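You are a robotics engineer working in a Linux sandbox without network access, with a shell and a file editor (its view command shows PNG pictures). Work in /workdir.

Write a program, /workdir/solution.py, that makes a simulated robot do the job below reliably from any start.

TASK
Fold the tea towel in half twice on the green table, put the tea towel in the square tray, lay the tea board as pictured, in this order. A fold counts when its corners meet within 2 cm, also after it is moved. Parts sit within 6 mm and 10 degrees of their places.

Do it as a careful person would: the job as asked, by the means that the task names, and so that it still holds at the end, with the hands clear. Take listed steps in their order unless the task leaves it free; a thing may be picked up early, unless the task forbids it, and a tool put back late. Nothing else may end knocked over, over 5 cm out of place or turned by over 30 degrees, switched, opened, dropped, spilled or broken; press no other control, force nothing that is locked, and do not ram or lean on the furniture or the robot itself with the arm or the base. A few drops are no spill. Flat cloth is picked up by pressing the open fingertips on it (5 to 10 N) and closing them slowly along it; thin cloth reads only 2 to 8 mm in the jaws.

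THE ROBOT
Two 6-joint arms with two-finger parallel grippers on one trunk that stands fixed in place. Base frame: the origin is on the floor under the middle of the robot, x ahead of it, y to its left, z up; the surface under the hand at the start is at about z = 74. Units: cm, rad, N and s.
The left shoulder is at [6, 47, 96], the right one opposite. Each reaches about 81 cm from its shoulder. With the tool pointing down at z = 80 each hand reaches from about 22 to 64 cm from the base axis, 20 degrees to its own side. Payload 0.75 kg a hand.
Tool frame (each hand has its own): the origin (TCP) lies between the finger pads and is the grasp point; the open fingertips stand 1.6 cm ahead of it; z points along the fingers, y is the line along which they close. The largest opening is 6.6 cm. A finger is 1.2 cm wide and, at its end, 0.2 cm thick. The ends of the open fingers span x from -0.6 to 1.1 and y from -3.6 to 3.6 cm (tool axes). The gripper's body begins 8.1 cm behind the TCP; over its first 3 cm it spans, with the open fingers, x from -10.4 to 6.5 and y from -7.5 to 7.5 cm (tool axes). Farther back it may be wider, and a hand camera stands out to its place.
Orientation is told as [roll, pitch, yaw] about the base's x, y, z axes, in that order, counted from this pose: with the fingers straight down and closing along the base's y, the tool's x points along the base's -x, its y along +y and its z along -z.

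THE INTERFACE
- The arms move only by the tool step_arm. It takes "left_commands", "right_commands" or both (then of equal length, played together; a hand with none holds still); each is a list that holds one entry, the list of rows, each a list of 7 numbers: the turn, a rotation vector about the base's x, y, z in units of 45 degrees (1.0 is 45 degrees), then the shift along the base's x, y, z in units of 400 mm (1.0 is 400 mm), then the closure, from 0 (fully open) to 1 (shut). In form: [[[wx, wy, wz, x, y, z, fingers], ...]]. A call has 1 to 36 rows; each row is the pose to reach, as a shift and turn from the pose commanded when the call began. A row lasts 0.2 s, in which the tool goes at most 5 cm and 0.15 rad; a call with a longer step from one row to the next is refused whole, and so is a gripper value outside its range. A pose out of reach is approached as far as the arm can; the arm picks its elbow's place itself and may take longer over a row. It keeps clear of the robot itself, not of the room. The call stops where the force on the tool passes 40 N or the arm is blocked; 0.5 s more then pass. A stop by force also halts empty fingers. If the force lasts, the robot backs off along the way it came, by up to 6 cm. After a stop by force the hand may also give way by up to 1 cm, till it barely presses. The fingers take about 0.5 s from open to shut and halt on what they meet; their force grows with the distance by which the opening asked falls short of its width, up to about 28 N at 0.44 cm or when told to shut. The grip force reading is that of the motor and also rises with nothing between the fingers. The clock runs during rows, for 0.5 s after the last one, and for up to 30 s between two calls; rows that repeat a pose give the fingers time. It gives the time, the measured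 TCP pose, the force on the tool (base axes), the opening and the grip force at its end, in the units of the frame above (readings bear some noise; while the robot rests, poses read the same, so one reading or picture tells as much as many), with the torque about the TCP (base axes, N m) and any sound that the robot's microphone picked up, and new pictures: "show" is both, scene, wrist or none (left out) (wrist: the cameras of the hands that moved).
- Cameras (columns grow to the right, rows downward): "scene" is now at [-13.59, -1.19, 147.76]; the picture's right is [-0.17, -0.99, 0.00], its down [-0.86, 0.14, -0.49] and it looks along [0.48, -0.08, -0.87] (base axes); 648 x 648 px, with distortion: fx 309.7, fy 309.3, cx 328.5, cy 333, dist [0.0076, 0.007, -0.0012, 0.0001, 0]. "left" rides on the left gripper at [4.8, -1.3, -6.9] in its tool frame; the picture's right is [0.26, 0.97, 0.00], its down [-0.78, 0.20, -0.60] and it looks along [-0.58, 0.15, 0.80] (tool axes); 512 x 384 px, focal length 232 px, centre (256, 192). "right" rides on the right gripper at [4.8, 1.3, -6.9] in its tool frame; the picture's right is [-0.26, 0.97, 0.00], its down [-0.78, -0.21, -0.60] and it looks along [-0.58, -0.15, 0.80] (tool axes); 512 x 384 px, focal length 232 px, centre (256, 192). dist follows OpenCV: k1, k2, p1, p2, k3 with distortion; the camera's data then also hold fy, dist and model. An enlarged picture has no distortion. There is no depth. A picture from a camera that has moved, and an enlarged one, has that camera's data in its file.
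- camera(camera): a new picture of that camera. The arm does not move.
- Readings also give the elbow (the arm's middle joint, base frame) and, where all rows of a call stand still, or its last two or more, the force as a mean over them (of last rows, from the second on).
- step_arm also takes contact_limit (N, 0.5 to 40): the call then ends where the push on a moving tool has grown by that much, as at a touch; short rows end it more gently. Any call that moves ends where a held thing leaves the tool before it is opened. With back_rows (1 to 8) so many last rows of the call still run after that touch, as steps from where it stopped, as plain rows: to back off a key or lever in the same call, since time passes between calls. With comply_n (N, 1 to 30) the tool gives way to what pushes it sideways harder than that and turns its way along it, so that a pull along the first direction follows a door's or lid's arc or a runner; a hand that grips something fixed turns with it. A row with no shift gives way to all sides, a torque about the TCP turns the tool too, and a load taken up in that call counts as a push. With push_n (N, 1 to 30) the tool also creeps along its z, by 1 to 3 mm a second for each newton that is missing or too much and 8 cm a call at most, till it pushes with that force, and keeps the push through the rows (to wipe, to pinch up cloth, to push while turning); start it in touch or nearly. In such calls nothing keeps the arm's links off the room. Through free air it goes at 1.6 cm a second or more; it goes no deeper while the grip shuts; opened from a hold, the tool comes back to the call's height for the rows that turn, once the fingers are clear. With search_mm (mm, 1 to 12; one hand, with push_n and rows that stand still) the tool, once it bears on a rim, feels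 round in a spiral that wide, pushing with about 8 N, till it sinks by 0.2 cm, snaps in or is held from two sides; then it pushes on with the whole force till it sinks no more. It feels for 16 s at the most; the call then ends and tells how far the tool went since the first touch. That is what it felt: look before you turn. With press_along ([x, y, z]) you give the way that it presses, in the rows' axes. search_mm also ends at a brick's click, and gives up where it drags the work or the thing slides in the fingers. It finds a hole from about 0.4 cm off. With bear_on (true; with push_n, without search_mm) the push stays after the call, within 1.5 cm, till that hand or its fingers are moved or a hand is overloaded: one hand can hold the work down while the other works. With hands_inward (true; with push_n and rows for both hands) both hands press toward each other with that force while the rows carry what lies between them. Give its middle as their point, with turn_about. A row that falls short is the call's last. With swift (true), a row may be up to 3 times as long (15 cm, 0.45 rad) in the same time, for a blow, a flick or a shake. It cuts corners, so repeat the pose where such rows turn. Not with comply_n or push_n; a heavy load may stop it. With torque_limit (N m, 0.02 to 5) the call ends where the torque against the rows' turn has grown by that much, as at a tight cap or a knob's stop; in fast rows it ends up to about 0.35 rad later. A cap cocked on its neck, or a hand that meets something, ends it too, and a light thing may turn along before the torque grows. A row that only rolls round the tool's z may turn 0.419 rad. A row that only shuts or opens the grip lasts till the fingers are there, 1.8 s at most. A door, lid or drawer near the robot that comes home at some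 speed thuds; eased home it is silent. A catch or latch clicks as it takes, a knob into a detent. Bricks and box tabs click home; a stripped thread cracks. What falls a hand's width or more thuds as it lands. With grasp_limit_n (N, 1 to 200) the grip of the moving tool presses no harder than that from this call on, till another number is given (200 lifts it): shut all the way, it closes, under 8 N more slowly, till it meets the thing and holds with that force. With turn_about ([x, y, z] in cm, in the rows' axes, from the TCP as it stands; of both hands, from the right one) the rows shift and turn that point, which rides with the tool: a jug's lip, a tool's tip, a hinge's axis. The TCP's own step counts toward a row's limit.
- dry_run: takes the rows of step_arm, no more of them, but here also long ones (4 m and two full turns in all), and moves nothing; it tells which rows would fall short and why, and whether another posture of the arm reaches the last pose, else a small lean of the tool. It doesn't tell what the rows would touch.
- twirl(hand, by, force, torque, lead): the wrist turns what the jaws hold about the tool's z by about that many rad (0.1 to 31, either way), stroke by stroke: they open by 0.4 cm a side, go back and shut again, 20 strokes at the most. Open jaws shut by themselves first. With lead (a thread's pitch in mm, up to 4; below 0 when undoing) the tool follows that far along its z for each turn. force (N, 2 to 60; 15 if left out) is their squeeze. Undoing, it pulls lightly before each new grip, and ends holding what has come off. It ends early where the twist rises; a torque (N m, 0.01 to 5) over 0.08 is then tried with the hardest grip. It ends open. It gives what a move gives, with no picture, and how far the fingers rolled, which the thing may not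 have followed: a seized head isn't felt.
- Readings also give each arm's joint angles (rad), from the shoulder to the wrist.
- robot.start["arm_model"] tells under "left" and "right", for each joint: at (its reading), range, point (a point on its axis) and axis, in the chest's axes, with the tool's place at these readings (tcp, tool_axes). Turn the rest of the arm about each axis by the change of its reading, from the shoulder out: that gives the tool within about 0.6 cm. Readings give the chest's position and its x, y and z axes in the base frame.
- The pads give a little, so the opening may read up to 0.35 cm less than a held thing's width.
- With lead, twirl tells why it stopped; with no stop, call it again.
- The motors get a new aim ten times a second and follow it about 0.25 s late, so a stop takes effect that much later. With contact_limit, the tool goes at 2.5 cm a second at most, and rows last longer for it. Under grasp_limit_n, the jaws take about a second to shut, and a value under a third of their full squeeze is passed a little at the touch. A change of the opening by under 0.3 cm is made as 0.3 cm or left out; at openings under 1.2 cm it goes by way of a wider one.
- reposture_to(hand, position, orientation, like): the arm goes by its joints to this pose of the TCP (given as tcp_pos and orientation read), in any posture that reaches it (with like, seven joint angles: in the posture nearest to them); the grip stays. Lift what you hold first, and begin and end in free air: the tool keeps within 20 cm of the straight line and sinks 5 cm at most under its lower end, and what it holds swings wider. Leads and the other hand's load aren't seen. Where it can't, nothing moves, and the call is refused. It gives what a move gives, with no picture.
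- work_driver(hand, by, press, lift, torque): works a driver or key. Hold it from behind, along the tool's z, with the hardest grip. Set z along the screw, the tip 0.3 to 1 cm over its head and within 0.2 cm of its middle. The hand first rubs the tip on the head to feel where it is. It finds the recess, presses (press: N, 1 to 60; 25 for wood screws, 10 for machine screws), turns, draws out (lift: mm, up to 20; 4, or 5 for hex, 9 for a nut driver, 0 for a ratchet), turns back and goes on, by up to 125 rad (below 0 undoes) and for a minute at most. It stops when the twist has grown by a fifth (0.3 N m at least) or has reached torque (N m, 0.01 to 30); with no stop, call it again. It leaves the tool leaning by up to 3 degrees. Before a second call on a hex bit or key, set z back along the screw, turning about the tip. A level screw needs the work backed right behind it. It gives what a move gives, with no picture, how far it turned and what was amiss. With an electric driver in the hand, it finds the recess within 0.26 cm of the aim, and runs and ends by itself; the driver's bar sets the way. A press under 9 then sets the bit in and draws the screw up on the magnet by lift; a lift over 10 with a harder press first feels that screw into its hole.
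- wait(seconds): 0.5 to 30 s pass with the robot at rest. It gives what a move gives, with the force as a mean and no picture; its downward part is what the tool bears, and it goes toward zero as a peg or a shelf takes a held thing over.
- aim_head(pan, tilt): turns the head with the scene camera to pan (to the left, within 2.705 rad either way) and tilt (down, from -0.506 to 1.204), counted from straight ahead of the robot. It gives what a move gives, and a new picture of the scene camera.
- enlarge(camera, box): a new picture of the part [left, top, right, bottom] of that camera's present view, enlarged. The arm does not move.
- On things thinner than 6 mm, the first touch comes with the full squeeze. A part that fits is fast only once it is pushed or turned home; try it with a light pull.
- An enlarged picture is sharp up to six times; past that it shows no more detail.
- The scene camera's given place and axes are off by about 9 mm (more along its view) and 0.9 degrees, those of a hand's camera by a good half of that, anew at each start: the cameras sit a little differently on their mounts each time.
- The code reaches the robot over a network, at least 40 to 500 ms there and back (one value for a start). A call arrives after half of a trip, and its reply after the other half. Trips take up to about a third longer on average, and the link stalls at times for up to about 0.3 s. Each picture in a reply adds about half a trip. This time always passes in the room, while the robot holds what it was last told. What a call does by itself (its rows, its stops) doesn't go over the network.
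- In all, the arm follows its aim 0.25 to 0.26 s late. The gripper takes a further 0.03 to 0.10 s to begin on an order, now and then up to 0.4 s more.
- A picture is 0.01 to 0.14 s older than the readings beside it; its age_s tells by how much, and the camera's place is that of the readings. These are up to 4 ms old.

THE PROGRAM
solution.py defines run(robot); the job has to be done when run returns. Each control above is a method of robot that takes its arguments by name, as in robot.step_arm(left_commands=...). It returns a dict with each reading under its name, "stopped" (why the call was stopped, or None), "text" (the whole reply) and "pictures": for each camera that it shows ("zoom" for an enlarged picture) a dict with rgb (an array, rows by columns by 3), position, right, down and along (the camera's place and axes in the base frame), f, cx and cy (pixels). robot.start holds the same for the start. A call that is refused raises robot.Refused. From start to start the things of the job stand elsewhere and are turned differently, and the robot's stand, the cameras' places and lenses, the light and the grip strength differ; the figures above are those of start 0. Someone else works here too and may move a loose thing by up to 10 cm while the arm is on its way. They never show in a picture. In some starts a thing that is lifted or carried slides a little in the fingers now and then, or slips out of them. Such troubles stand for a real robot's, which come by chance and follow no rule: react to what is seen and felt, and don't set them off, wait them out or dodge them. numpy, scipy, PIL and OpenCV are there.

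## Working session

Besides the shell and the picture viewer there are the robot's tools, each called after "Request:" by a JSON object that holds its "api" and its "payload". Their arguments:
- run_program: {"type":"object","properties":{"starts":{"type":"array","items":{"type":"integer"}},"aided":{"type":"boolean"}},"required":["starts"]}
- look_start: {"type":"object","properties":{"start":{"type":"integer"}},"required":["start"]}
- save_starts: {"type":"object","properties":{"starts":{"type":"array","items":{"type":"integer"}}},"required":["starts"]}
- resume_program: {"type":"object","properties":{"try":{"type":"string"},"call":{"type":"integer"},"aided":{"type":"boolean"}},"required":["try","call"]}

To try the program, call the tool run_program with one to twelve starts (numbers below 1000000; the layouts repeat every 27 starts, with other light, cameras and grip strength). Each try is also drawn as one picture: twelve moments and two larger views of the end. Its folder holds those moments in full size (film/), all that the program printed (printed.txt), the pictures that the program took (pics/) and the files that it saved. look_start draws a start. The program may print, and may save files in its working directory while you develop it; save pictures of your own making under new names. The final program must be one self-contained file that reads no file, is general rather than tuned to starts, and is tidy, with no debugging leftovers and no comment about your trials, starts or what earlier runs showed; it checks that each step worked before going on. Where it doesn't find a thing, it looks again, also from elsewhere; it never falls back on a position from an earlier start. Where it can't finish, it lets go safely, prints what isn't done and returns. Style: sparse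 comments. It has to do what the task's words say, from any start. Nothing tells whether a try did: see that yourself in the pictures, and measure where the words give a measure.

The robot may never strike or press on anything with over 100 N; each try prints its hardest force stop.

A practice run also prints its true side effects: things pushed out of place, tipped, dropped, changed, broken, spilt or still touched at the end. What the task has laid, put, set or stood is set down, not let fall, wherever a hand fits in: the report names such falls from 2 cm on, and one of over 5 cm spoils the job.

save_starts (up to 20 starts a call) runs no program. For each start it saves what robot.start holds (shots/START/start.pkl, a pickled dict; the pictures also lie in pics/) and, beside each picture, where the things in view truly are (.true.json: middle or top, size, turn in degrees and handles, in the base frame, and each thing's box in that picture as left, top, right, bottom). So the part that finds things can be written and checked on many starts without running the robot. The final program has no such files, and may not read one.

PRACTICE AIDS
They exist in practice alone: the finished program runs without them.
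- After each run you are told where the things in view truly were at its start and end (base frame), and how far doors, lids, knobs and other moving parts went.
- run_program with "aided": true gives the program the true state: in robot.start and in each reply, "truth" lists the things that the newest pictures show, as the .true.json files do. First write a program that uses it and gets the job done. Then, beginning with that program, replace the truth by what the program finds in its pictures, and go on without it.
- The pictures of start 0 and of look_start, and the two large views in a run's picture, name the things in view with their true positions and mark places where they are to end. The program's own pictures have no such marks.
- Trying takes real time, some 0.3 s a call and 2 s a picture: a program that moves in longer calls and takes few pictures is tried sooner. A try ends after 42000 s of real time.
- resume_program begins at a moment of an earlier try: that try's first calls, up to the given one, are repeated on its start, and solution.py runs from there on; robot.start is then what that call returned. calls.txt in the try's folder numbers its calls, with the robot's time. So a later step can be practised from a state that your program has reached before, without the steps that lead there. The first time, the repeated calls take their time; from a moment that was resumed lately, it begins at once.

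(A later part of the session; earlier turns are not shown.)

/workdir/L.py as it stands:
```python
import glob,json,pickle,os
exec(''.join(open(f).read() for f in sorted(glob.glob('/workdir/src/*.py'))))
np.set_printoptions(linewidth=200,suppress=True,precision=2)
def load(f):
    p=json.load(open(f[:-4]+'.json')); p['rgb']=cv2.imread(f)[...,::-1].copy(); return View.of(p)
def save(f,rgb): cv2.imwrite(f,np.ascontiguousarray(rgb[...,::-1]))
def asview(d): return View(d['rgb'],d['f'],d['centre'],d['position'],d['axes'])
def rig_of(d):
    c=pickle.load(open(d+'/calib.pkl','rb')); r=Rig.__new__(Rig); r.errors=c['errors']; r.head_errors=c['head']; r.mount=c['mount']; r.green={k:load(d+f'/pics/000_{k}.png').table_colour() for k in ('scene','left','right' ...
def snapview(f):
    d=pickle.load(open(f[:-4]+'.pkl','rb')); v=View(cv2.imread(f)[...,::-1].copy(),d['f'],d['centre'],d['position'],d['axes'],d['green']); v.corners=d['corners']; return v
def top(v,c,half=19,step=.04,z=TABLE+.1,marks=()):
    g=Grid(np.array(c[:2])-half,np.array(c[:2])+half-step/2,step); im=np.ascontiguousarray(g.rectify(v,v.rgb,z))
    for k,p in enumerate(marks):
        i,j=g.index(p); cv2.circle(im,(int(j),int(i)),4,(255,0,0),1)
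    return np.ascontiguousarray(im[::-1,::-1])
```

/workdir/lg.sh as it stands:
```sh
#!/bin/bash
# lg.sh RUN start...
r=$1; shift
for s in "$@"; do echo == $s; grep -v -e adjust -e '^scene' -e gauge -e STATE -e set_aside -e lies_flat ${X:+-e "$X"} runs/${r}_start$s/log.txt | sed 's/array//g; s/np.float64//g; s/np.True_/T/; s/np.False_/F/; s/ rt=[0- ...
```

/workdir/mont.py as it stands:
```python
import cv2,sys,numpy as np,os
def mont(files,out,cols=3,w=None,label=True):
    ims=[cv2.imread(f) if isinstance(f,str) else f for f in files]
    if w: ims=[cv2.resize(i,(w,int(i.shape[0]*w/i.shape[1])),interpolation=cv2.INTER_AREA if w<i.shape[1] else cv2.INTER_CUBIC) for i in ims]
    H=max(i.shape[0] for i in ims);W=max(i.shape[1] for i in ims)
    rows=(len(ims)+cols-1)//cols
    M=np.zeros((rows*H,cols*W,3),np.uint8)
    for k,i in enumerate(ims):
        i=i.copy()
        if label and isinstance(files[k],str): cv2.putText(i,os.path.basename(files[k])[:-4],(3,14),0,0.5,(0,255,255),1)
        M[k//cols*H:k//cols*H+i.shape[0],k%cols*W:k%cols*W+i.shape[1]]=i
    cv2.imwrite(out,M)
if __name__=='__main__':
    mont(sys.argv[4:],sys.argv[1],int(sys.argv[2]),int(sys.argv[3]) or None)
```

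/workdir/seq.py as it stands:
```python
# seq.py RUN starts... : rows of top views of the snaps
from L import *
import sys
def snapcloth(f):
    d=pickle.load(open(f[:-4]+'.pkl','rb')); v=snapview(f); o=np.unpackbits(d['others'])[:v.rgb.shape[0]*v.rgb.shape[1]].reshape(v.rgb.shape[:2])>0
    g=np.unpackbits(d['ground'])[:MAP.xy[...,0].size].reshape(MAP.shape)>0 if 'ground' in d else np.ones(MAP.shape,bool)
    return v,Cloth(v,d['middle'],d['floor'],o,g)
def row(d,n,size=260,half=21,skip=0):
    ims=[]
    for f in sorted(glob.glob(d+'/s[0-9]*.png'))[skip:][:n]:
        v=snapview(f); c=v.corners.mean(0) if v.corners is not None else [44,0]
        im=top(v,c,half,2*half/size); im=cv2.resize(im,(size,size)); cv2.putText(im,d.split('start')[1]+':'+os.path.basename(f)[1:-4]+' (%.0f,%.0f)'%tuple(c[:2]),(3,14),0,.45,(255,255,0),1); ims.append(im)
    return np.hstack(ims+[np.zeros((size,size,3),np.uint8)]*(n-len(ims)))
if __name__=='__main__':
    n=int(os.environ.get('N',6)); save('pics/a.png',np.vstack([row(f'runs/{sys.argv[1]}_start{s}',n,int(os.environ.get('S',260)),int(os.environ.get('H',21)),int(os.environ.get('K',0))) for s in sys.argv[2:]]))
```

Request:
{"api": "run_program", "payload": {"starts": [12,19,14,22,20,11,15,17,13,1], "aided": true}}

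```text
start 12: the program ran to its end; ended at 266 s after 145 calls; force stops 0; side effects: none; picture: runs/026_start12/film.png
truly, at the start (base frame, cm): tea towel middle [51.9, -4.1, 75.9], its own corners [[40.7, 2.4, 74.1], [49.9, -7.0, 74.1], [60.7, -13.7, 74.1], [59.0, 7.4, 74.1]], 41% lying open; green table top [58.8, 20.0, 74.0], turned 90.0 degrees; basket top [60.7, 28.7, 74.5], turned -91.0 degrees; bamboo tea board middle [45.1, -38.1, 75.1], turned -93.0 degrees; cup stand middle [30.6, 36.6, 74.6], turned -101.0 degrees; celadon cup middle [43.6, 34.9, 76.0], turned -97.0 degrees; cup stand middle [42.5, 22.1, 74.6], turned 40.0 degrees; celadon cup middle [44.8, 10.2, 76.0], turned -109.0 degrees; cup stand middle [30.8, 19.5, 74.6], turned -65.0 degrees; celadon cup middle [34.9, 2.5, 76.0], turned -146.0 degrees; small clay pot middle [77.4, -43.5, 76.8], turned -147.0 degrees; steel infuser middle [60.8, -20.6, 75.8], turned 132.0 degrees; clay lid middle [47.4, -21.7, 75.5], turned -87.0 degrees; square tray middle [60.7, 28.7, 75.5], turned -91.0 degrees; thumb nut middle [35.8, 43.0, 74.5], turned -90.0 degrees; thumb nut middle [30.8, 43.0, 74.5], turned -90.0 degrees
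truly, at the end (base frame, cm): tea towel middle [46.1, -1.2, 74.3], its own corners [[32.5, -15.4, 74.6], [60.4, -13.9, 74.3], [58.5, 13.3, 75.2], [32.9, 9.8, 74.1]], 93% lying open; green table top [58.8, 20.0, 74.0], turned 90.0 degrees; basket top [60.7, 28.7, 74.5], turned -91.0 degrees; bamboo tea board middle [45.1, -38.1, 75.1], turned -93.0 degrees; cup stand middle [30.6, 36.6, 74.6], turned -101.0 degrees; celadon cup middle [43.6, 34.9, 76.0], turned -97.0 degrees; cup stand middle [42.5, 22.1, 74.6], turned 40.0 degrees; celadon cup middle [29.1, 29.1, 76.0], turned -109.0 degrees; cup stand middle [30.8, 19.5, 74.6], turned -65.0 degrees; celadon cup middle [35.7, 26.2, 76.0], turned -127.0 degrees; small clay pot middle [77.4, -43.5, 76.8], turned -147.0 degrees; steel infuser middle [60.8, -20.6, 75.8], turned 132.0 degrees; clay lid middle [47.4, -21.7, 75.5], turned -87.0 degrees; thumb nut middle [30.8, 43.0, 74.5], turned -90.0 degrees; thumb nut middle [30.8, 48.0, 74.5], turned -90.0 degrees; thumb nut middle [35.8, 43.0, 74.5], turned -90.0 degrees
trouble enough

start 19: the program ran to its end; ended at 400 s after 201 calls; force stops 0; side effects: none; picture: runs/026_start19/film.png
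truly, at the start (base frame, cm): tea towel middle [48.0, -13.6, 75.9], its own corners [[43.5, -6.2, 74.3], [43.5, -15.6, 74.1], [57.7, -18.9, 74.2], [52.9, -2.9, 74.1]], 34% lying open; green table top [58.8, 15.0, 74.0], turned 90.0 degrees; basket top [57.2, 22.1, 74.5], turned -106.0 degrees; bamboo tea board middle [46.2, -44.4, 75.1], turned -90.0 degrees; cup stand middle [29.6, 26.3, 74.6], turned -86.0 degrees; celadon cup middle [37.8, 27.5, 76.0], turned -26.0 degrees; cup stand middle [36.0, -12.2, 74.6], turned -176.0 degrees; celadon cup middle [51.2, 0.3, 76.0], turned 95.0 degrees; cup stand middle [59.7, 3.0, 74.6], turned 25.0 degrees; celadon cup middle [30.5, 15.0, 76.0], turned -142.0 degrees; small clay pot middle [79.9, -44.4, 76.8], turned -89.0 degrees; steel infuser middle [67.1, -14.0, 75.8], turned -115.0 degrees; clay lid middle [30.6, -21.7, 75.5], turned 29.0 degrees; square tray middle [57.2, 22.1, 75.5], turned -106.0 degrees; thumb nut middle [35.8, 38.0, 74.5], turned -90.0 degrees; thumb nut middle [30.8, 38.0, 74.5], turned -90.0 degrees
truly, at the end (base frame, cm): tea towel middle [40.9, -5.2, 74.4], its own corners [[53.9, 8.8, 74.8], [27.9, 5.4, 75.5], [28.3, -18.7, 74.1], [54.6, -19.0, 75.0]], 88% lying open; green table top [58.8, 15.0, 74.0], turned 90.0 degrees; basket top [57.2, 22.1, 74.5], turned -106.0 degrees; bamboo tea board middle [46.2, -44.4, 75.1], turned -90.0 degrees; cup stand middle [29.6, 26.3, 74.6], turned -86.0 degrees; celadon cup middle [37.8, 27.5, 76.0], turned -26.0 degrees; cup stand middle [29.3, -29.7, 74.6], turned -178.0 degrees; celadon cup middle [39.5, 15.9, 76.0], turned 66.0 degrees; cup stand middle [64.5, 45.9, 74.6], turned 80.0 degrees; celadon cup middle [30.5, 15.0, 76.0], turned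 -142.0 degrees; small clay pot middle [79.9, -44.4, 76.8], turned -89.0 degrees; steel infuser middle [67.1, -14.0, 75.8], turned -115.0 degrees; clay lid middle [36.8, -29.9, 75.5], turned 10.0 degrees; thumb nut middle [30.8, 43.0, 74.5], turned -90.0 degrees; cell clamp middle [32.8, 49.2, 74.4], turned -90.0 degrees; thumb nut middle [35.8, 43.0, 74.5], turned -90.0 degrees
trouble enough

start 14: the program ran to its end; ended at 360 s after 191 calls; force stops 0; side effects: none; picture: runs/026_start14/film.png
truly, at the start (base frame, cm): tea towel middle [50.2, -4.2, 75.9], its own corners [[45.4, 4.7, 74.1], [46.4, -7.1, 74.1], [57.8, -11.8, 74.1], [59.2, 6.2, 74.1]], 34% lying open; green table top [58.8, 25.0, 74.0], turned 90.0 degrees; basket top [56.6, 32.5, 74.5], turned -88.0 degrees; bamboo tea board middle [43.8, -33.5, 75.1], turned -90.0 degrees; cup stand middle [32.3, 32.2, 74.6], turned -50.0 degrees; celadon cup middle [33.9, 41.7, 76.0], turned 36.0 degrees; cup stand middle [35.4, 7.7, 74.6], turned -57.0 degrees; celadon cup middle [41.1, 33.1, 76.0], turned -87.0 degrees; cup stand middle [28.7, 20.9, 74.6], turned -93.0 degrees; celadon cup middle [50.2, 12.7, 76.0], turned 129.0 degrees; small clay pot middle [72.6, -35.0, 76.8], turned 148.0 degrees; steel infuser middle [64.6, 11.3, 75.8], turned 162.0 degrees; clay lid middle [51.5, -14.4, 75.5], turned 83.0 degrees; square tray middle [56.6, 32.5, 75.5], turned -88.0 degrees; thumb nut middle [35.8, 48.0, 74.5], turned -90.0 degrees; circuit board middle [43.8, 50.5, 75.0], turned -90.0 degrees
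truly, at the end (base frame, cm): tea towel middle [59.6, 25.6, 76.6], its own corners [[57.5, 19.8, 81.1], [66.6, 26.4, 75.8], [54.2, 39.7, 75.7], [67.7, 19.3, 74.1]], 27% lying open; green table top [58.8, 25.0, 74.0], turned 90.0 degrees; basket top [56.6, 32.5, 74.5], turned -88.0 degrees; bamboo tea board middle [43.8, -33.5, 75.1], turned -90.0 degrees; cup stand middle [32.3, 32.2, 74.6], turned -50.0 degrees; celadon cup middle [33.9, 41.7, 76.0], turned 36.0 degrees; cup stand middle [36.4, 23.7, 74.6], turned -47.0 degrees; celadon cup middle [41.1, 33.1, 76.0], turned -87.0 degrees; cup stand middle [28.7, 20.9, 74.6], turned -93.0 degrees; celadon cup middle [41.6, 40.5, 76.0], turned 129.0 degrees; small clay pot middle [72.6, -35.0, 76.8], turned 148.0 degrees; steel infuser middle [64.6, 11.3, 75.8], turned 162.0 degrees; clay lid middle [63.5, -40.7, 75.5], turned 54.0 degrees; thumb nut middle [30.8, 48.0, 74.5], turned -90.0 degrees; thumb nut middle [35.8, 48.0, 74.5], turned -90.0 degrees; thumb nut middle [30.8, 53.0, 74.5], turned -90.0 degrees
flat after 4
fold1 [0.4, 1.0, 28.3, 28.5, 28.6, 28.8]
fold2 [4.8, 4.9, 8.8, 10.4, 13.6, 15.0]
tray [7.4, 12.4, 12.4, 18.2, 20.9, 24.5]

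start 22: the program ran to its end; ended at 318 s after 161 calls; force stops 0; side effects: none; picture: runs/026_start22/film.png
truly, at the start (base frame, cm): tea towel middle [57.1, -16.1, 75.8], its own corners [[47.4, -6.0, 75.2], [54.4, -19.2, 74.1], [65.5, -24.8, 74.1], [65.2, -6.8, 74.1]], 37% lying open; green table top [58.8, 10.0, 74.0], turned 90.0 degrees; basket top [66.1, 16.2, 74.5], turned 171.0 degrees; bamboo tea board middle [43.8, -48.5, 75.1], turned -90.0 degrees; cup stand middle [29.0, 27.2, 74.6], turned -100.0 degrees; celadon cup middle [40.1, 27.6, 76.0], turned -81.0 degrees; cup stand middle [46.4, 18.6, 74.6], turned 20.0 degrees; celadon cup middle [32.0, -5.8, 76.0], turned 93.0 degrees; cup stand middle [37.6, 14.2, 74.6], turned 165.0 degrees; celadon cup middle [44.9, -1.1, 76.0], turned -64.0 degrees; small clay pot middle [67.1, -50.9, 76.8], turned -71.0 degrees; steel infuser middle [55.4, -34.5, 75.8], turned 82.0 degrees; clay lid middle [64.9, -37.8, 75.5], turned -69.0 degrees; thumb nut middle [35.8, 33.0, 74.5], turned -90.0 degrees; thumb nut middle [30.8, 33.0, 74.5], turned -90.0 degrees; square tray middle [66.1, 16.2, 75.5], turned 171.0 degrees
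truly, at the end (base frame, cm): tea towel middle [41.8, -10.2, 74.5], its own corners [[56.8, -21.9, 75.9], [48.3, 2.9, 74.1], [29.0, 2.1, 74.3], [29.3, -24.0, 74.9]], 85% lying open; green table top [58.8, 10.0, 74.0], turned 90.0 degrees; basket top [66.1, 16.2, 74.5], turned 171.0 degrees; bamboo tea board middle [43.8, -48.5, 75.1], turned -90.0 degrees; cup stand middle [29.0, 27.2, 74.6], turned -100.0 degrees; celadon cup middle [40.1, 27.6, 76.0], turned -81.0 degrees; cup stand middle [46.4, 18.6, 74.6], turned 20.0 degrees; celadon cup middle [29.2, 12.6, 76.0], turned 94.0 degrees; cup stand middle [37.6, 14.2, 74.6], turned 165.0 degrees; celadon cup middle [34.8, 21.4, 76.0], turned -15.0 degrees; small clay pot middle [67.1, -50.9, 76.8], turned -71.0 degrees; steel infuser middle [55.4, -34.5, 75.8], turned 82.0 degrees; clay lid middle [64.9, -37.8, 75.5], turned -69.0 degrees; cell clamp middle [32.8, 44.2, 74.4], turned -90.0 degrees; cell clamp middle [32.8, 49.0, 74.4], turned -90.0 degrees; thumb nut middle [30.8, 38.0, 74.5], turned -90.0 degrees
trouble enough

start 20: the program ran to its end; ended at 426 s after 211 calls; force stops 0; side effects: none; picture: runs/026_start20/film.png
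truly, at the start (base frame, cm): tea towel middle [56.0, -8.3, 75.8], its own corners [[49.8, -0.1, 74.1], [57.3, -8.1, 74.1], [66.0, -15.5, 74.2], [59.8, -0.2, 74.1]], 33% lying open; green table top [63.8, 20.0, 74.0], turned 90.0 degrees; basket top [63.0, 20.8, 74.5], turned -90.0 degrees; bamboo tea board middle [48.8, -38.5, 75.1], turned -90.0 degrees; cup stand middle [33.0, 36.2, 74.6], turned -61.0 degrees; celadon cup middle [63.9, 39.6, 76.0], turned -4.0 degrees; cup stand middle [41.2, 8.5, 74.6], turned 147.0 degrees; celadon cup middle [38.1, -12.8, 76.0], turned -111.0 degrees; cup stand middle [31.5, 15.2, 74.6], turned -83.0 degrees; celadon cup middle [44.7, 32.9, 76.0], turned 148.0 degrees; small clay pot middle [77.8, -39.6, 76.8], turned -13.0 degrees; steel infuser middle [64.8, -20.9, 75.8], turned 93.0 degrees; clay lid middle [50.0, -18.1, 75.5], turned -1.0 degrees; square tray middle [63.0, 20.8, 75.5], turned -90.0 degrees; thumb nut middle [35.8, 43.0, 74.5], turned -90.0 degrees; thumb nut middle [40.8, 43.0, 74.5], turned -90.0 degrees
truly, at the end (base frame, cm): tea towel middle [46.1, -7.1, 74.3], its own corners [[59.7, 7.3, 74.2], [60.2, -21.0, 74.4], [32.5, -19.9, 74.6], [32.9, 6.4, 74.1]], 92% lying open; green table top [63.8, 20.0, 74.0], turned 90.0 degrees; basket top [63.0, 20.8, 74.5], turned -90.0 degrees; bamboo tea board middle [48.8, -38.5, 75.1], turned -90.0 degrees; cup stand middle [33.0, 36.2, 74.6], turned -61.0 degrees; celadon cup middle [63.9, 39.6, 76.0], turned -4.0 degrees; cup stand middle [41.4, 16.0, 74.6], turned 157.0 degrees; celadon cup middle [36.0, 22.0, 76.0], turned -150.0 degrees; cup stand middle [44.1, 23.7, 74.6], turned -60.0 degrees; celadon cup middle [44.7, 32.9, 76.0], turned 148.0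 degrees; small clay pot middle [77.8, -39.6, 76.8], turned -13.0 degrees; steel infuser middle [68.5, -33.8, 75.8], turned 85.0 degrees; clay lid middle [68.4, -44.3, 75.5], turned -31.0 degrees; thumb nut middle [35.8, 43.0, 74.5], turned -90.0 degrees; thumb nut middle [35.8, 48.0, 74.5], turned -90.0 degrees; thumb nut middle [40.8, 43.0, 74.5], turned -90.0 degrees
trouble enough

start 11: the program ran to its end; ended at 362 s after 196 calls; force stops 0; side effects: none; picture: runs/026_start11/film.png
truly, at the start (base frame, cm): tea towel middle [50.4, -11.1, 75.9], its own corners [[45.6, -2.1, 74.5], [49.8, -14.4, 74.1], [59.8, -16.9, 74.2], [54.0, -1.6, 74.1]], 33% lying open; green table top [58.8, 15.0, 74.0], turned 90.0 degrees; basket top [58.0, 20.2, 74.5], turned -2.0 degrees; bamboo tea board middle [41.8, -40.8, 75.1], turned -90.0 degrees; cup stand middle [29.6, 29.5, 74.6], turned -11.0 degrees; celadon cup middle [38.0, 29.3, 76.0], turned -83.0 degrees; cup stand middle [36.1, 15.8, 74.6], turned -62.0 degrees; celadon cup middle [36.3, 7.1, 76.0], turned -165.0 degrees; cup stand middle [36.0, -17.4, 74.6], turned 123.0 degrees; celadon cup middle [37.7, -2.4, 76.0], turned -136.0 degrees; small clay pot middle [63.0, -47.9, 76.8], turned 83.0 degrees; steel infuser middle [53.8, -24.8, 75.8], turned -105.0 degrees; clay lid middle [45.1, -25.2, 75.5], turned 70.0 degrees; square tray middle [58.0, 20.2, 75.5], turned -2.0 degrees; thumb nut middle [35.8, 38.0, 74.5], turned -90.0 degrees; thumb nut middle [30.8, 38.0, 74.5], turned -90.0 degrees
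truly, at the end (base frame, cm): tea towel middle [41.2, -6.4, 74.8], its own corners [[52.3, 6.6, 74.4], [29.4, 1.5, 74.1], [29.1, -19.5, 74.1], [56.3, -15.1, 74.8]], 72% lying open; green table top [58.8, 15.0, 74.0], turned 90.0 degrees; basket top [58.0, 20.2, 74.5], turned -2.0 degrees; bamboo tea board middle [41.8, -40.8, 75.1], turned -90.0 degrees; cup stand middle [29.6, 29.5, 74.6], turned -11.0 degrees; celadon cup middle [38.0, 29.3, 76.0], turned -83.0 degrees; cup stand middle [36.1, 15.8, 74.6], turned -62.0 degrees; celadon cup middle [29.1, 20.0, 76.0], turned -165.0 degrees; cup stand middle [62.0, -30.3, 74.6], turned 134.0 degrees; celadon cup middle [42.4, 21.0, 76.0], turned -116.0 degrees; small clay pot middle [63.0, -47.9, 76.8], turned 83.0 degrees; steel infuser middle [53.6, -27.1, 75.8], turned -105.0 degrees; clay lid middle [61.3, -37.6, 75.5], turned 29.0 degrees; thumb nut middle [30.8, 43.0, 74.5], turned -90.0 degrees; thumb nut middle [35.8, 43.0, 74.5], turned -90.0 degrees; cell clamp middle [32.8, 49.2, 74.4], turned -90.0 degrees
trouble enough

start 15: the program ran to its end; ended at 387 s after 199 calls; force stops 0; side effects: none; picture: runs/026_start15/film.png
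truly, at the start (base frame, cm): tea towel middle [53.9, 1.4, 75.6], its own corners [[49.9, 7.5, 74.1], [52.6, -0.2, 74.1], [60.7, -12.5, 74.1], [58.5, 6.9, 74.1]], 32% lying open; green table top [58.8, 25.0, 74.0], turned 90.0 degrees; basket top [58.0, 32.9, 74.5], turned -98.0 degrees; bamboo tea board middle [43.8, -33.5, 75.1], turned -90.0 degrees; cup stand middle [51.4, 11.5, 74.6], turned -5.0 degrees; celadon cup middle [28.3, 35.5, 76.0], turned 162.0 degrees; cup stand middle [32.1, 7.1, 74.6], turned -8.0 degrees; celadon cup middle [39.3, -8.8, 76.0], turned -81.0 degrees; cup stand middle [29.1, 22.3, 74.6], turned -177.0 degrees; celadon cup middle [39.7, 26.7, 76.0], turned -110.0 degrees; small clay pot middle [70.7, -37.6, 76.8], turned 138.0 degrees; steel infuser middle [66.6, -17.4, 75.8], turned -67.0 degrees; clay lid middle [49.2, -12.6, 75.5], turned -69.0 degrees
truly, at the end (base frame, cm): tea towel middle [38.2, -7.9, 75.0], its own corners [[29.7, -3.3, 74.1], [42.3, -6.9, 75.8], [27.3, -6.0, 74.1], [33.0, 2.4, 74.4]], 32% lying open; green table top [58.8, 25.0, 74.0], turned 90.0 degrees; basket top [58.0, 32.9, 74.5], turned -98.0 degrees; bamboo tea board middle [43.8, -33.5, 75.1], turned -90.0 degrees; cup stand middle [43.6, 42.5, 74.6], turned 37.0 degrees; celadon cup middle [28.3, 35.5, 76.0], turned 162.0 degrees; cup stand middle [35.9, 38.9, 74.6], turned 42.0 degrees; celadon cup middle [42.2, 34.1, 76.0], turned -91.0 degrees; cup stand middle [29.1, 22.3, 74.6], turned -177.0 degrees; celadon cup middle [39.7, 26.7, 76.0], turned -110.0 degrees; small clay pot middle [70.7, -37.6, 76.8], turned 138.0 degrees; steel infuser middle [66.6, -17.4, 75.8], turned -67.0 degrees; clay lid middle [63.4, -40.6, 75.5], turned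 -98.0 degrees; thumb nut middle [30.8, 48.0, 74.5], turned -90.0 degrees; thumb nut middle [35.8, 48.0, 74.5], turned -90.0 degrees; thumb nut middle [30.8, 53.0, 74.5], turned -90.0 degrees
flat after 3
fold1 [1.2, 2.2, 28.1, 28.3, 28.4, 28.5]
fold2 [3.9, 6.7, 10.5, 13.0, 13.3, 13.5]
tray [3.6, 6.6, 10.2, 13.2, 13.2, 15.1]

start 17: the program ran to its end; ended at 352 s after 179 calls; force stops 0; side effects: none; picture: runs/026_start17/film.png
truly, at the start (base frame, cm): tea towel middle [52.8, -2.7, 75.9], its own corners [[49.1, 4.6, 74.7], [49.1, -5.5, 74.1], [62.0, -9.1, 74.1], [63.1, 1.0, 74.6]], 31% lying open; green table top [58.8, 25.0, 74.0], turned 90.0 degrees; basket top [59.7, 20.8, 74.5], turned 176.0 degrees; bamboo tea board middle [43.8, -33.5, 75.1], turned -90.0 degrees; cup stand middle [43.0, 33.2, 74.6], turned -96.0 degrees; celadon cup middle [35.0, 27.8, 76.0], turned 96.0 degrees; cup stand middle [29.9, 15.7, 74.6], turned 92.0 degrees; celadon cup middle [29.2, -2.4, 76.0], turned -111.0 degrees; cup stand middle [37.9, 16.0, 74.6], turned 162.0 degrees; celadon cup middle [40.4, 7.9, 76.0], turned 95.0 degrees; small clay pot middle [73.6, -36.6, 76.8], turned 90.0 degrees; steel infuser middle [64.0, -17.2, 75.8], turned -30.0 degrees; clay lid middle [40.0, -6.2, 75.5], turned -8.0 degrees; square tray middle [59.7, 20.8, 75.5], turned 176.0 degrees
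truly, at the end (base frame, cm): tea towel middle [40.4, -5.2, 74.4], its own corners [[54.5, 7.8, 74.7], [30.3, 3.6, 74.1], [28.8, -17.5, 74.1], [53.3, -20.0, 74.1]], 86% lying open; green table top [58.8, 25.0, 74.0], turned 90.0 degrees; basket top [59.7, 20.8, 74.5], turned 176.0 degrees; bamboo tea board middle [43.8, -33.5, 75.1], turned -90.0 degrees; cup stand middle [43.0, 33.2, 74.6], turned -96.0 degrees; celadon cup middle [35.0, 27.8, 76.0], turned 96.0 degrees; cup stand middle [29.9, 15.7, 74.6], turned 92.0 degrees; celadon cup middle [29.1, 23.3, 76.0], turned -71.0 degrees; cup stand middle [37.9, 16.0, 74.6], turned 162.0 degrees; celadon cup middle [35.2, 35.8, 76.0], turned 125.0 degrees; small clay pot middle [73.6, -36.6, 76.8], turned 90.0 degrees; steel infuser middle [64.0, -17.2, 75.8], turned -30.0 degrees; clay lid middle [44.4, 20.8, 75.5], turned -9.0 degrees; thumb nut middle [30.8, 48.0, 74.5], turned -90.0 degrees; thumb nut middle [35.8, 48.0, 74.5], turned -90.0 degrees; thumb nut middle [30.8, 53.0, 74.5], turned -90.0 degrees
trouble enough

start 13: the program ran to its end; ended at 372 s after 185 calls; force stops 0; side effects: none; picture: runs/026_start13/film.png
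truly, at the start (base frame, cm): tea towel middle [54.6, -8.8, 75.4], its own corners [[50.2, -1.6, 74.1], [51.8, -10.6, 74.1], [62.6, -17.7, 74.3], [64.0, 1.9, 74.1]], 43% lying open; green table top [58.8, 20.0, 74.0], turned 90.0 degrees; basket top [61.5, 28.4, 74.5], turned -78.0 degrees; bamboo tea board middle [42.7, -31.5, 75.1], turned -79.0 degrees; cup stand middle [30.3, 34.3, 74.6], turned 171.0 degrees; celadon cup middle [43.4, 32.1, 76.0], turned -180.0 degrees; cup stand middle [40.2, 10.9, 74.6], turned 31.0 degrees; celadon cup middle [32.6, 22.8, 76.0], turned -145.0 degrees; cup stand middle [36.6, 1.8, 74.6], turned 81.0 degrees; celadon cup middle [39.2, -7.2, 76.0], turned 75.0 degrees; small clay pot middle [70.6, -42.0, 76.8], turned 163.0 degrees; steel infuser middle [52.3, 6.0, 75.8], turned 8.0 degrees; clay lid middle [65.0, -17.5, 75.5], turned -80.0 degrees; thumb nut middle [35.8, 43.0, 74.5], turned -90.0 degrees; thumb nut middle [30.8, 43.0, 74.5], turned -90.0 degrees; square tray middle [61.5, 28.4, 75.5], turned -78.0 degrees
truly, at the end (base frame, cm): tea towel middle [42.3, 0.0, 74.3], its own corners [[56.1, 14.2, 74.1], [55.9, -14.1, 74.1], [29.6, -14.0, 74.9], [32.6, 10.2, 74.2]], 92% lying open; green table top [58.8, 20.0, 74.0], turned 90.0 degrees; basket top [61.5, 28.4, 74.5], turned -78.0 degrees; bamboo tea board middle [42.7, -31.5, 75.1], turned -79.0 degrees; cup stand middle [30.3, 34.3, 74.6], turned 171.0 degrees; celadon cup middle [43.4, 32.1, 76.0], turned -180.0 degrees; cup stand middle [40.9, 22.3, 74.6], turned 41.0 degrees; celadon cup middle [32.6, 22.8, 76.0], turned -145.0 degrees; cup stand middle [36.4, 29.5, 74.6], turned 161.0 degrees; celadon cup middle [49.9, -45.7, 76.0], turned 25.0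 degrees; small clay pot middle [70.6, -42.0, 76.8], turned 163.0 degrees; steel infuser middle [38.1, 37.6, 75.8], turned 79.0 degrees; clay lid middle [65.0, -17.5, 75.5], turned -81.0 degrees; thumb nut middle [30.8, 43.0, 74.5], turned -90.0 degrees; thumb nut middle [30.8, 48.0, 74.5], turned -90.0 degrees; thumb nut middle [35.8, 43.0, 74.5], turned -90.0 degrees
trouble enough

start 1: the program ran to its end; ended at 328 s after 177 calls; force stops 0; side effects: none; picture: runs/026_start1/film.png
truly, at the start (base frame, cm): tea towel middle [51.6, -11.9, 75.8], its own corners [[45.7, -4.6, 74.1], [46.5, -14.3, 74.1], [60.8, -20.5, 74.1], [60.4, -1.5, 74.1]], 34% lying open; green table top [58.8, 15.0, 74.0], turned 90.0 degrees; basket top [55.4, 16.0, 74.5], turned 91.0 degrees; bamboo tea board middle [43.8, -43.5, 75.1], turned -89.0 degrees; cup stand middle [31.6, 31.9, 74.6], turned -108.0 degrees; celadon cup middle [54.0, 34.1, 76.0], turned 166.0 degrees; cup stand middle [34.5, 16.5, 74.6], turned -161.0 degrees; celadon cup middle [30.3, -11.2, 76.0], turned 68.0 degrees; cup stand middle [35.4, -24.0, 74.6], turned -119.0 degrees; celadon cup middle [39.1, 0.4, 76.0], turned 145.0 degrees; small clay pot middle [71.3, -43.5, 76.8], turned 16.0 degrees; steel infuser middle [46.1, -27.1, 75.8], turned 53.0 degrees; clay lid middle [66.7, -15.8, 75.5], turned -70.0 degrees; square tray middle [55.4, 16.0, 75.5], turned 91.0 degrees; tea set leaflet middle [82.7, -15.5, 87.3], turned -90.0 degrees; thumb nut middle [35.8, 38.0, 74.5], turned -90.0 degrees
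truly, at the end (base frame, cm): tea towel middle [41.7, -11.4, 74.5], its own corners [[55.1, -1.7, 74.7], [30.9, -0.1, 74.1], [29.0, -23.6, 74.1], [55.5, -24.8, 74.1]], 85% lying open; green table top [58.8, 15.0, 74.0], turned 90.0 degrees; basket top [55.4, 16.0, 74.5], turned 91.0 degrees; bamboo tea board middle [43.8, -43.5, 75.1], turned -89.0 degrees; cup stand middle [31.6, 31.9, 74.6], turned -108.0 degrees; celadon cup middle [54.0, 34.1, 76.0], turned 166.0 degrees; cup stand middle [34.5, 16.5, 74.6], turned -161.0 degrees; celadon cup middle [40.3, 10.6, 76.0], turned 88.0 degrees; cup stand middle [64.0, -39.0, 74.6], turned 170.0 degrees; celadon cup middle [29.0, 10.8, 76.0], turned 134.0 degrees; small clay pot middle [71.3, -43.5, 76.8], turned 16.0 degrees; steel infuser middle [63.4, -50.3, 75.8], turned 34.0 degrees; clay lid middle [66.7, -15.8, 75.5], turned -70.0 degrees; thumb nut middle [30.8, 43.0, 74.5], turned -90.0 degrees; cell clamp middle [32.8, 49.2, 74.4], turned -90.0 degrees; thumb nut middle [35.8, 43.0, 74.5], turned -90.0 degrees
trouble enough
```

```bash
cd /workdir; python3 seq.py 026 12 19 22 20 11 17; X='flaws\|SNAP\|stretch' W=150 ./lg.sh 026 12 19
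```

```text
== 12
zone [44. -0.4]
 plan 24.0 (1, F)
#63 t=95.0 pinch True [('left', ([59.25, 3.15]), 304, 42, 'tip-aim', ([ 0.85, -0.42, 0.29]), 0.23), ('right', ([ 60.13, -11.19]), 49, 36, 'tip-aim', (
 span 15.3 [[12.4, -10.4, 3.6], [5.8, 4.4, -0.1]]
 plan 34.1 (-1, T)
#80 t=134.9 pinch True [('left', ([33.69, 10.39]), -95, 22, 'tip-aim', ([ 0.73, -0.59, 0.23]), 0.29), ('right', ([32.8 , -9.88]), 89, 12, 'tip-aim', (
 [call 81 stopped] stopped in row 3 (right hand): the held thing left the tool; the commanded pose is now the
#81-85 t=144.0 put_down -> None
 plan 34.2 (-1, F)
#96 t=159.5 pinch True [('left', ([32.29, 10.93]), -106, 22, 'tip-aim', ([ 0.1 , -0.38, 0.22]), 0.23), ('right', ([31.31, -8.48]), 86, 12, 'tip-aim', 
 span 19.2 [[8.8, -9.3, 5.2], [-9.4, -6.5, -5.4]]
 plan 32.6 (-1, T)
#118 t=205.1 pinch True [('left', ([48.84, 13.23]), -163, 0, 'tip-aim', ([ 0.27, -0.56, 0.06]), 0.2), ('right', ([31.6 , 12.11]), 20, 48, 'tip-aim', (
 plan 33.9 (1, T)
#134 t=244.7 pinch True [('left', ([53.5, 11.1]), 275, 22, 'tip-aim', ([ 0.51, -0.01, 0.19]), 0.32), ('right', ([55.05, -8.66]), 80, 30, 'tip-aim', ([
== 19
zone [44. -7.2]
 plan 22.1 (1, F)
#101 t=159.6 pinch True [('left', ([54.21, -7.65]), 312, 48, 'tip-aim', ([ 0.32, -0.7 , 0.28]), 0.19), ('right', ([ 57.7 , -17.74]), 89, 36, 'tip-aim'
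 span 12.3 [[11.4, -10.3, 3.2], [10.0, 6.8, 1.8]]
 plan 20.5 (-1, F)
#119 t=204.2 pinch True [('left', ([34.6 , -4.39]), -66, 30, 'tip-aim', ([ 0.52, -0.71, 0.28]), 0.19), ('right', ([ 49.7 , -15.22]), 152, 12, 'tip-aim
 span 22.7 [[11.2, -12.0, 3.2], [9.6, 6.8, 1.9]]
 plan 29.9 (1, T)
#140 t=249.3 pinch True [('left', ([40.37, 4.92]), 315, 22, 'tip-aim', ([ 0.67, -0.44, 0.2 ]), 0.21), ('right', ([49.55, -5.35]), 100, 42, 'tip-aim', 
 plan 31.5 (-1, F)
#156 t=285.2 pinch True [('left', ([32.62, -2.33]), -92, 30, 'tip-aim', ([ 0.17, -0.49, 0.31]), 0.23), ('right', ([ 35.2 , -16.65]), 97, 22, 'tip-aim'
 span 14.1 [[10.5, -15.4, 4.5], [11.0, 10.9, 2.1]]
 plan 32.4 (1, F)
#173 t=330.6 pinch True [('left', ([54.3 , 4.11]), 284, 30, 'tip-aim', ([ 0.1 , -0.3 , 0.18]), 0.38), ('right', ([ 53.22, -16.25]), 95, 12, 'tip-aim',
 span 20.6 [[11.8, -13.8, 4.7], [-5.1, -1.4, -1.9]]
 plan 33.6 (-1, T)
#190 t=377.1 pinch True [('left', ([34.85, 1.96]), -100, 22, 'tip-aim', ([ 0.17, -0.1 , 0.23]), 0.19), ('right', ([ 33.59, -16.02]), 89, 22, 'tip-aim'
```

View /workdir/pics/a.png

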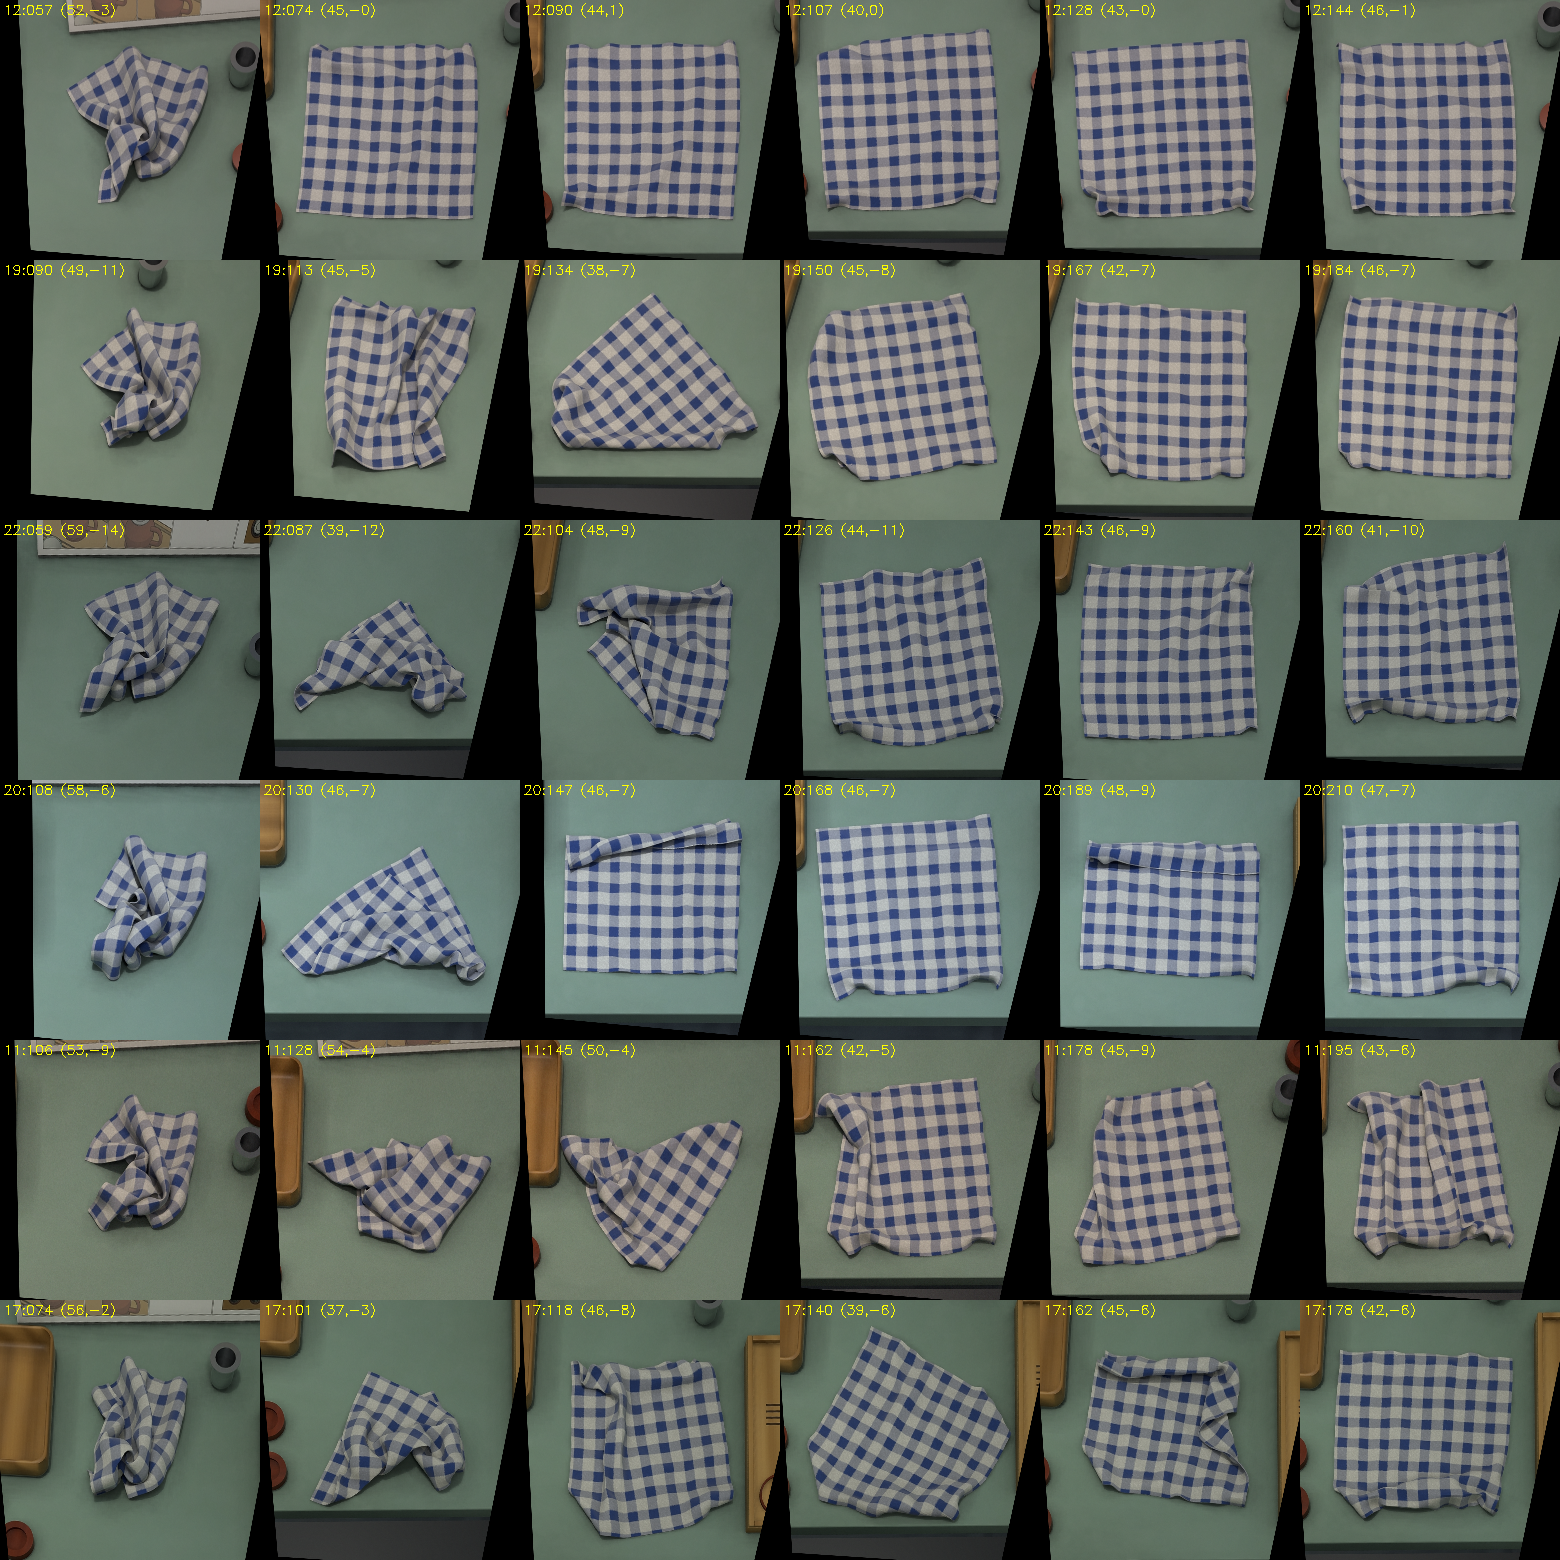

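```bash
cd /workdir; N=8 S=200 K=1 python3 seq.py 026 14 15 13 1; cp pics/a.png pics/b.png; python3 mont.py pics/c.png 4 400 $(ls runs/026_start14/s[0-9]*.png | tail -5 | head -4) $(ls runs/026_start15/s[0-9]*.png | tail -5|head -4); python3 - <<'E'
import cv2,numpy as np
a=cv2.imread('pics/b.png');b=cv2.imread('pics/c.png'); cv2.imwrite('pics/a.png',np.vstack([a,b[:,:1600]]))
E
X='stretch\|span\|plan' W=250 ./lg.sh 026 14 | tail -17; X='stretch\|span\|plan' W=250 ./lg.sh 026 15 | tail -18
```

```text
#148 t=273.0 pinch True [('left', ([45.86, 14.1 ]), -94, 0, 'tip-aim', ([ 0.02, -0.18, 0.09]), 0.23), ('right', ([ 43.76, -11.31]), -94, 0, 'tip-aim', ([0.12, 0.12, 0.17]), 0.23)]
#143-154 t=292.0 fold_once -> True
#159 t=293.0 SNAP [[26.0, 4.9, 0.1], [54.6, 5.9, 0.1], [54.8, 6.3, 0.1], [26.3, 5.9, 0.1]] top 75.7
 flaws (([-14.18, 0.04, -14.24, 0.24]), (0.41626730046548266), (0.5957288817741432)) corners [[26.3, 6.3], [26.8, -8.0], [55.3, -8.0], [55.1, 6.3]]
 flaws (([0.07, 0.04, 0.01, 0.24]), (0.41626730046548266), (0.5957288817741432)) corners [[26.3, 6.3], [26.8, -8.0], [55.3, -8.0], [55.1, 6.3]]
#165 t=306.3 pinch True [('left', ([27.41, 3.35]), -88, 36, 'tip-aim', ([ 1.92, -0.61, 0.44]), 0.67), ('right', ([27.71, -6.57]), 92, 36, 'tip-aim', ([1.98, 0.77, 0.51]), 0.32)]
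#168 t=315.0 SNAP [[37.0, -6.0, 2.8], [31.4, -7.3, 0.1], [27.7, 5.6, 0.9], [45.3, 3.9, 12.8]] top 88.5
#167-168 t=315.0 near_end [28.65 -0.84] -> ([28.83 -4.27],[-0.23 0.97])
#170 t=318.8 SNAP [[36.7, -5.9, 1.1], [31.4, -7.3, 0.1], [27.8, 5.7, 0.9], [32.8, 1.7, 4.3]] top 80.1
#169-170 t=318.8 near_end [28.83 -4.27] -> ([28.75 -4.05],[-0.13 0.99])
#160-174 t=328.1 fold_again -> True
#179 t=329.1 SNAP [[36.1, -6.7, 1.0], [31.3, -7.4, 0.1], [27.6, 5.7, 0.9], [29.3, 1.2, 0.3]] top 77.7
 flaws (([ -9.54, -15.43, -10.29, -12.85]), (2.1057726342483734), (1.4144157864427274)) corners [[26.7, 5.7], [29.8, -13.0], [42.9, -13.7], [42.4, 4.5]]
 flaws (([ 4.71, -1.18, 3.96, 1.4 ]), (2.1057726342483734), (1.4144157864427274)) corners [[26.7, 5.7], [29.8, -13.0], [42.9, -13.7], [42.4, 4.5]]
#185 t=341.5 pinch True [('left', ([28.44, 2.71]), -81, 0, 'tip-aim', ([ 2.17, -0.32, 0.09]), 0.77)]
#180-190 t=359.8 to_tray -> True
#191 t=359.8 SNAP tray [[56.8, 19.8, 81.1], [65.9, 26.4, 75.8], [53.5, 39.7, 75.7], [67.0, 19.3, 74.1]] open 0.27 top 81.7 jaws [6.61, 6.5]
#158 t=306.4 pinch True [('left', ([44.38, 11.37]), -89, 0, 'tip-aim', ([ 0.27, -0.26, 0.09]), 0.14), ('right', ([ 45.14, -13.89]), -89, 0, 'tip-aim', ([ 0.12, -0. , 0.26]), 0.23)]
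#153-164 t=326.4 fold_once -> True
#169 t=327.4 SNAP [[27.1, 6.0, 0.4], [27.4, 3.8, 0.1], [55.5, 5.1, 0.2], [55.6, 6.3, 0.1]] top 76.2
 flaws (([-13.88, 0.55, -14.34, 0.05]), (0.8735782991454194), (1.0674058903758252)) corners [[27.0, 6.6], [27.8, -8.0], [56.9, -7.8], [55.6, 6.3]]
 flaws (([ 0.37, 0.55, -0.09, 0.05]), (0.8735782991454194), (1.0674058903758252)) corners [[27.0, 6.6], [27.8, -8.0], [56.9, -7.8], [55.6, 6.3]]
#175 t=341.7 pinch True [('left', ([28.18, 3.62]), -87, 36, 'tip-aim', ([ 1.79, -0.58, 0.42]), 0.21), ('right', ([28.75, -6.58]), 93, 36, 'tip-aim', ([2.04, 0.66, 0.58]), 0.23)]
#178 t=350.5 SNAP [[46.4, 5.1, 11.9], [42.7, -3.5, 2.7], [28.1, -6.4, 0.1], [31.3, 2.4, 0.3]] top 88.1
#177-178 t=350.5 near_end [29.45 -0.74] -> ([ 31.18 -10.56],[-0.61 0.79])
#180 t=355.1 SNAP [[32.2, -2.5, 3.7], [43.1, -4.2, 1.7], [28.5, -7.2, 0.1], [31.3, 2.5, 0.3]] top 79.9
#179-180 t=355.1 near_end [ 31.18 -10.56] -> ([30.35 -9.13],[-0.35 0.94])
#170-184 t=365.2 fold_again -> True
#189 t=366.3 SNAP [[29.3, -3.3, 0.1], [41.8, -6.3, 2.0], [28.5, -7.1, 0.1], [32.2, 2.7, 0.3]] top 77.3
 flaws (([ -9.49, -10.99, -11.86, -13.74]), (2.876285576311217), (4.261375223546517)) corners [[29.6, 2.6], [29.2, -16.4], [46.4, -13.2], [44.3, 3.4]]
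 flaws (([4.76, 3.26, 2.39, 0.51]), (2.876285576311217), (4.261375223546517)) corners [[29.6, 2.6], [29.2, -16.4], [46.4, -13.2], [44.3, 3.4]]
#195 t=380.1 pinch False [('left', ([30.74, -0.64]), -91, 0, 'tip-aim', ([ 2.32, -0.64, 0.16]), 0.0)]
#195-198 t=386.9 put_down -> None
#190-198 t=386.9 to_tray -> False
#199 t=386.9 SNAP tray [[29.9, -3.1, 74.1], [42.5, -6.7, 75.8], [27.5, -5.8, 74.1], [33.2, 2.6, 74.4]] open 0.32 top 77.4 jaws [6.6, 6.6]
```

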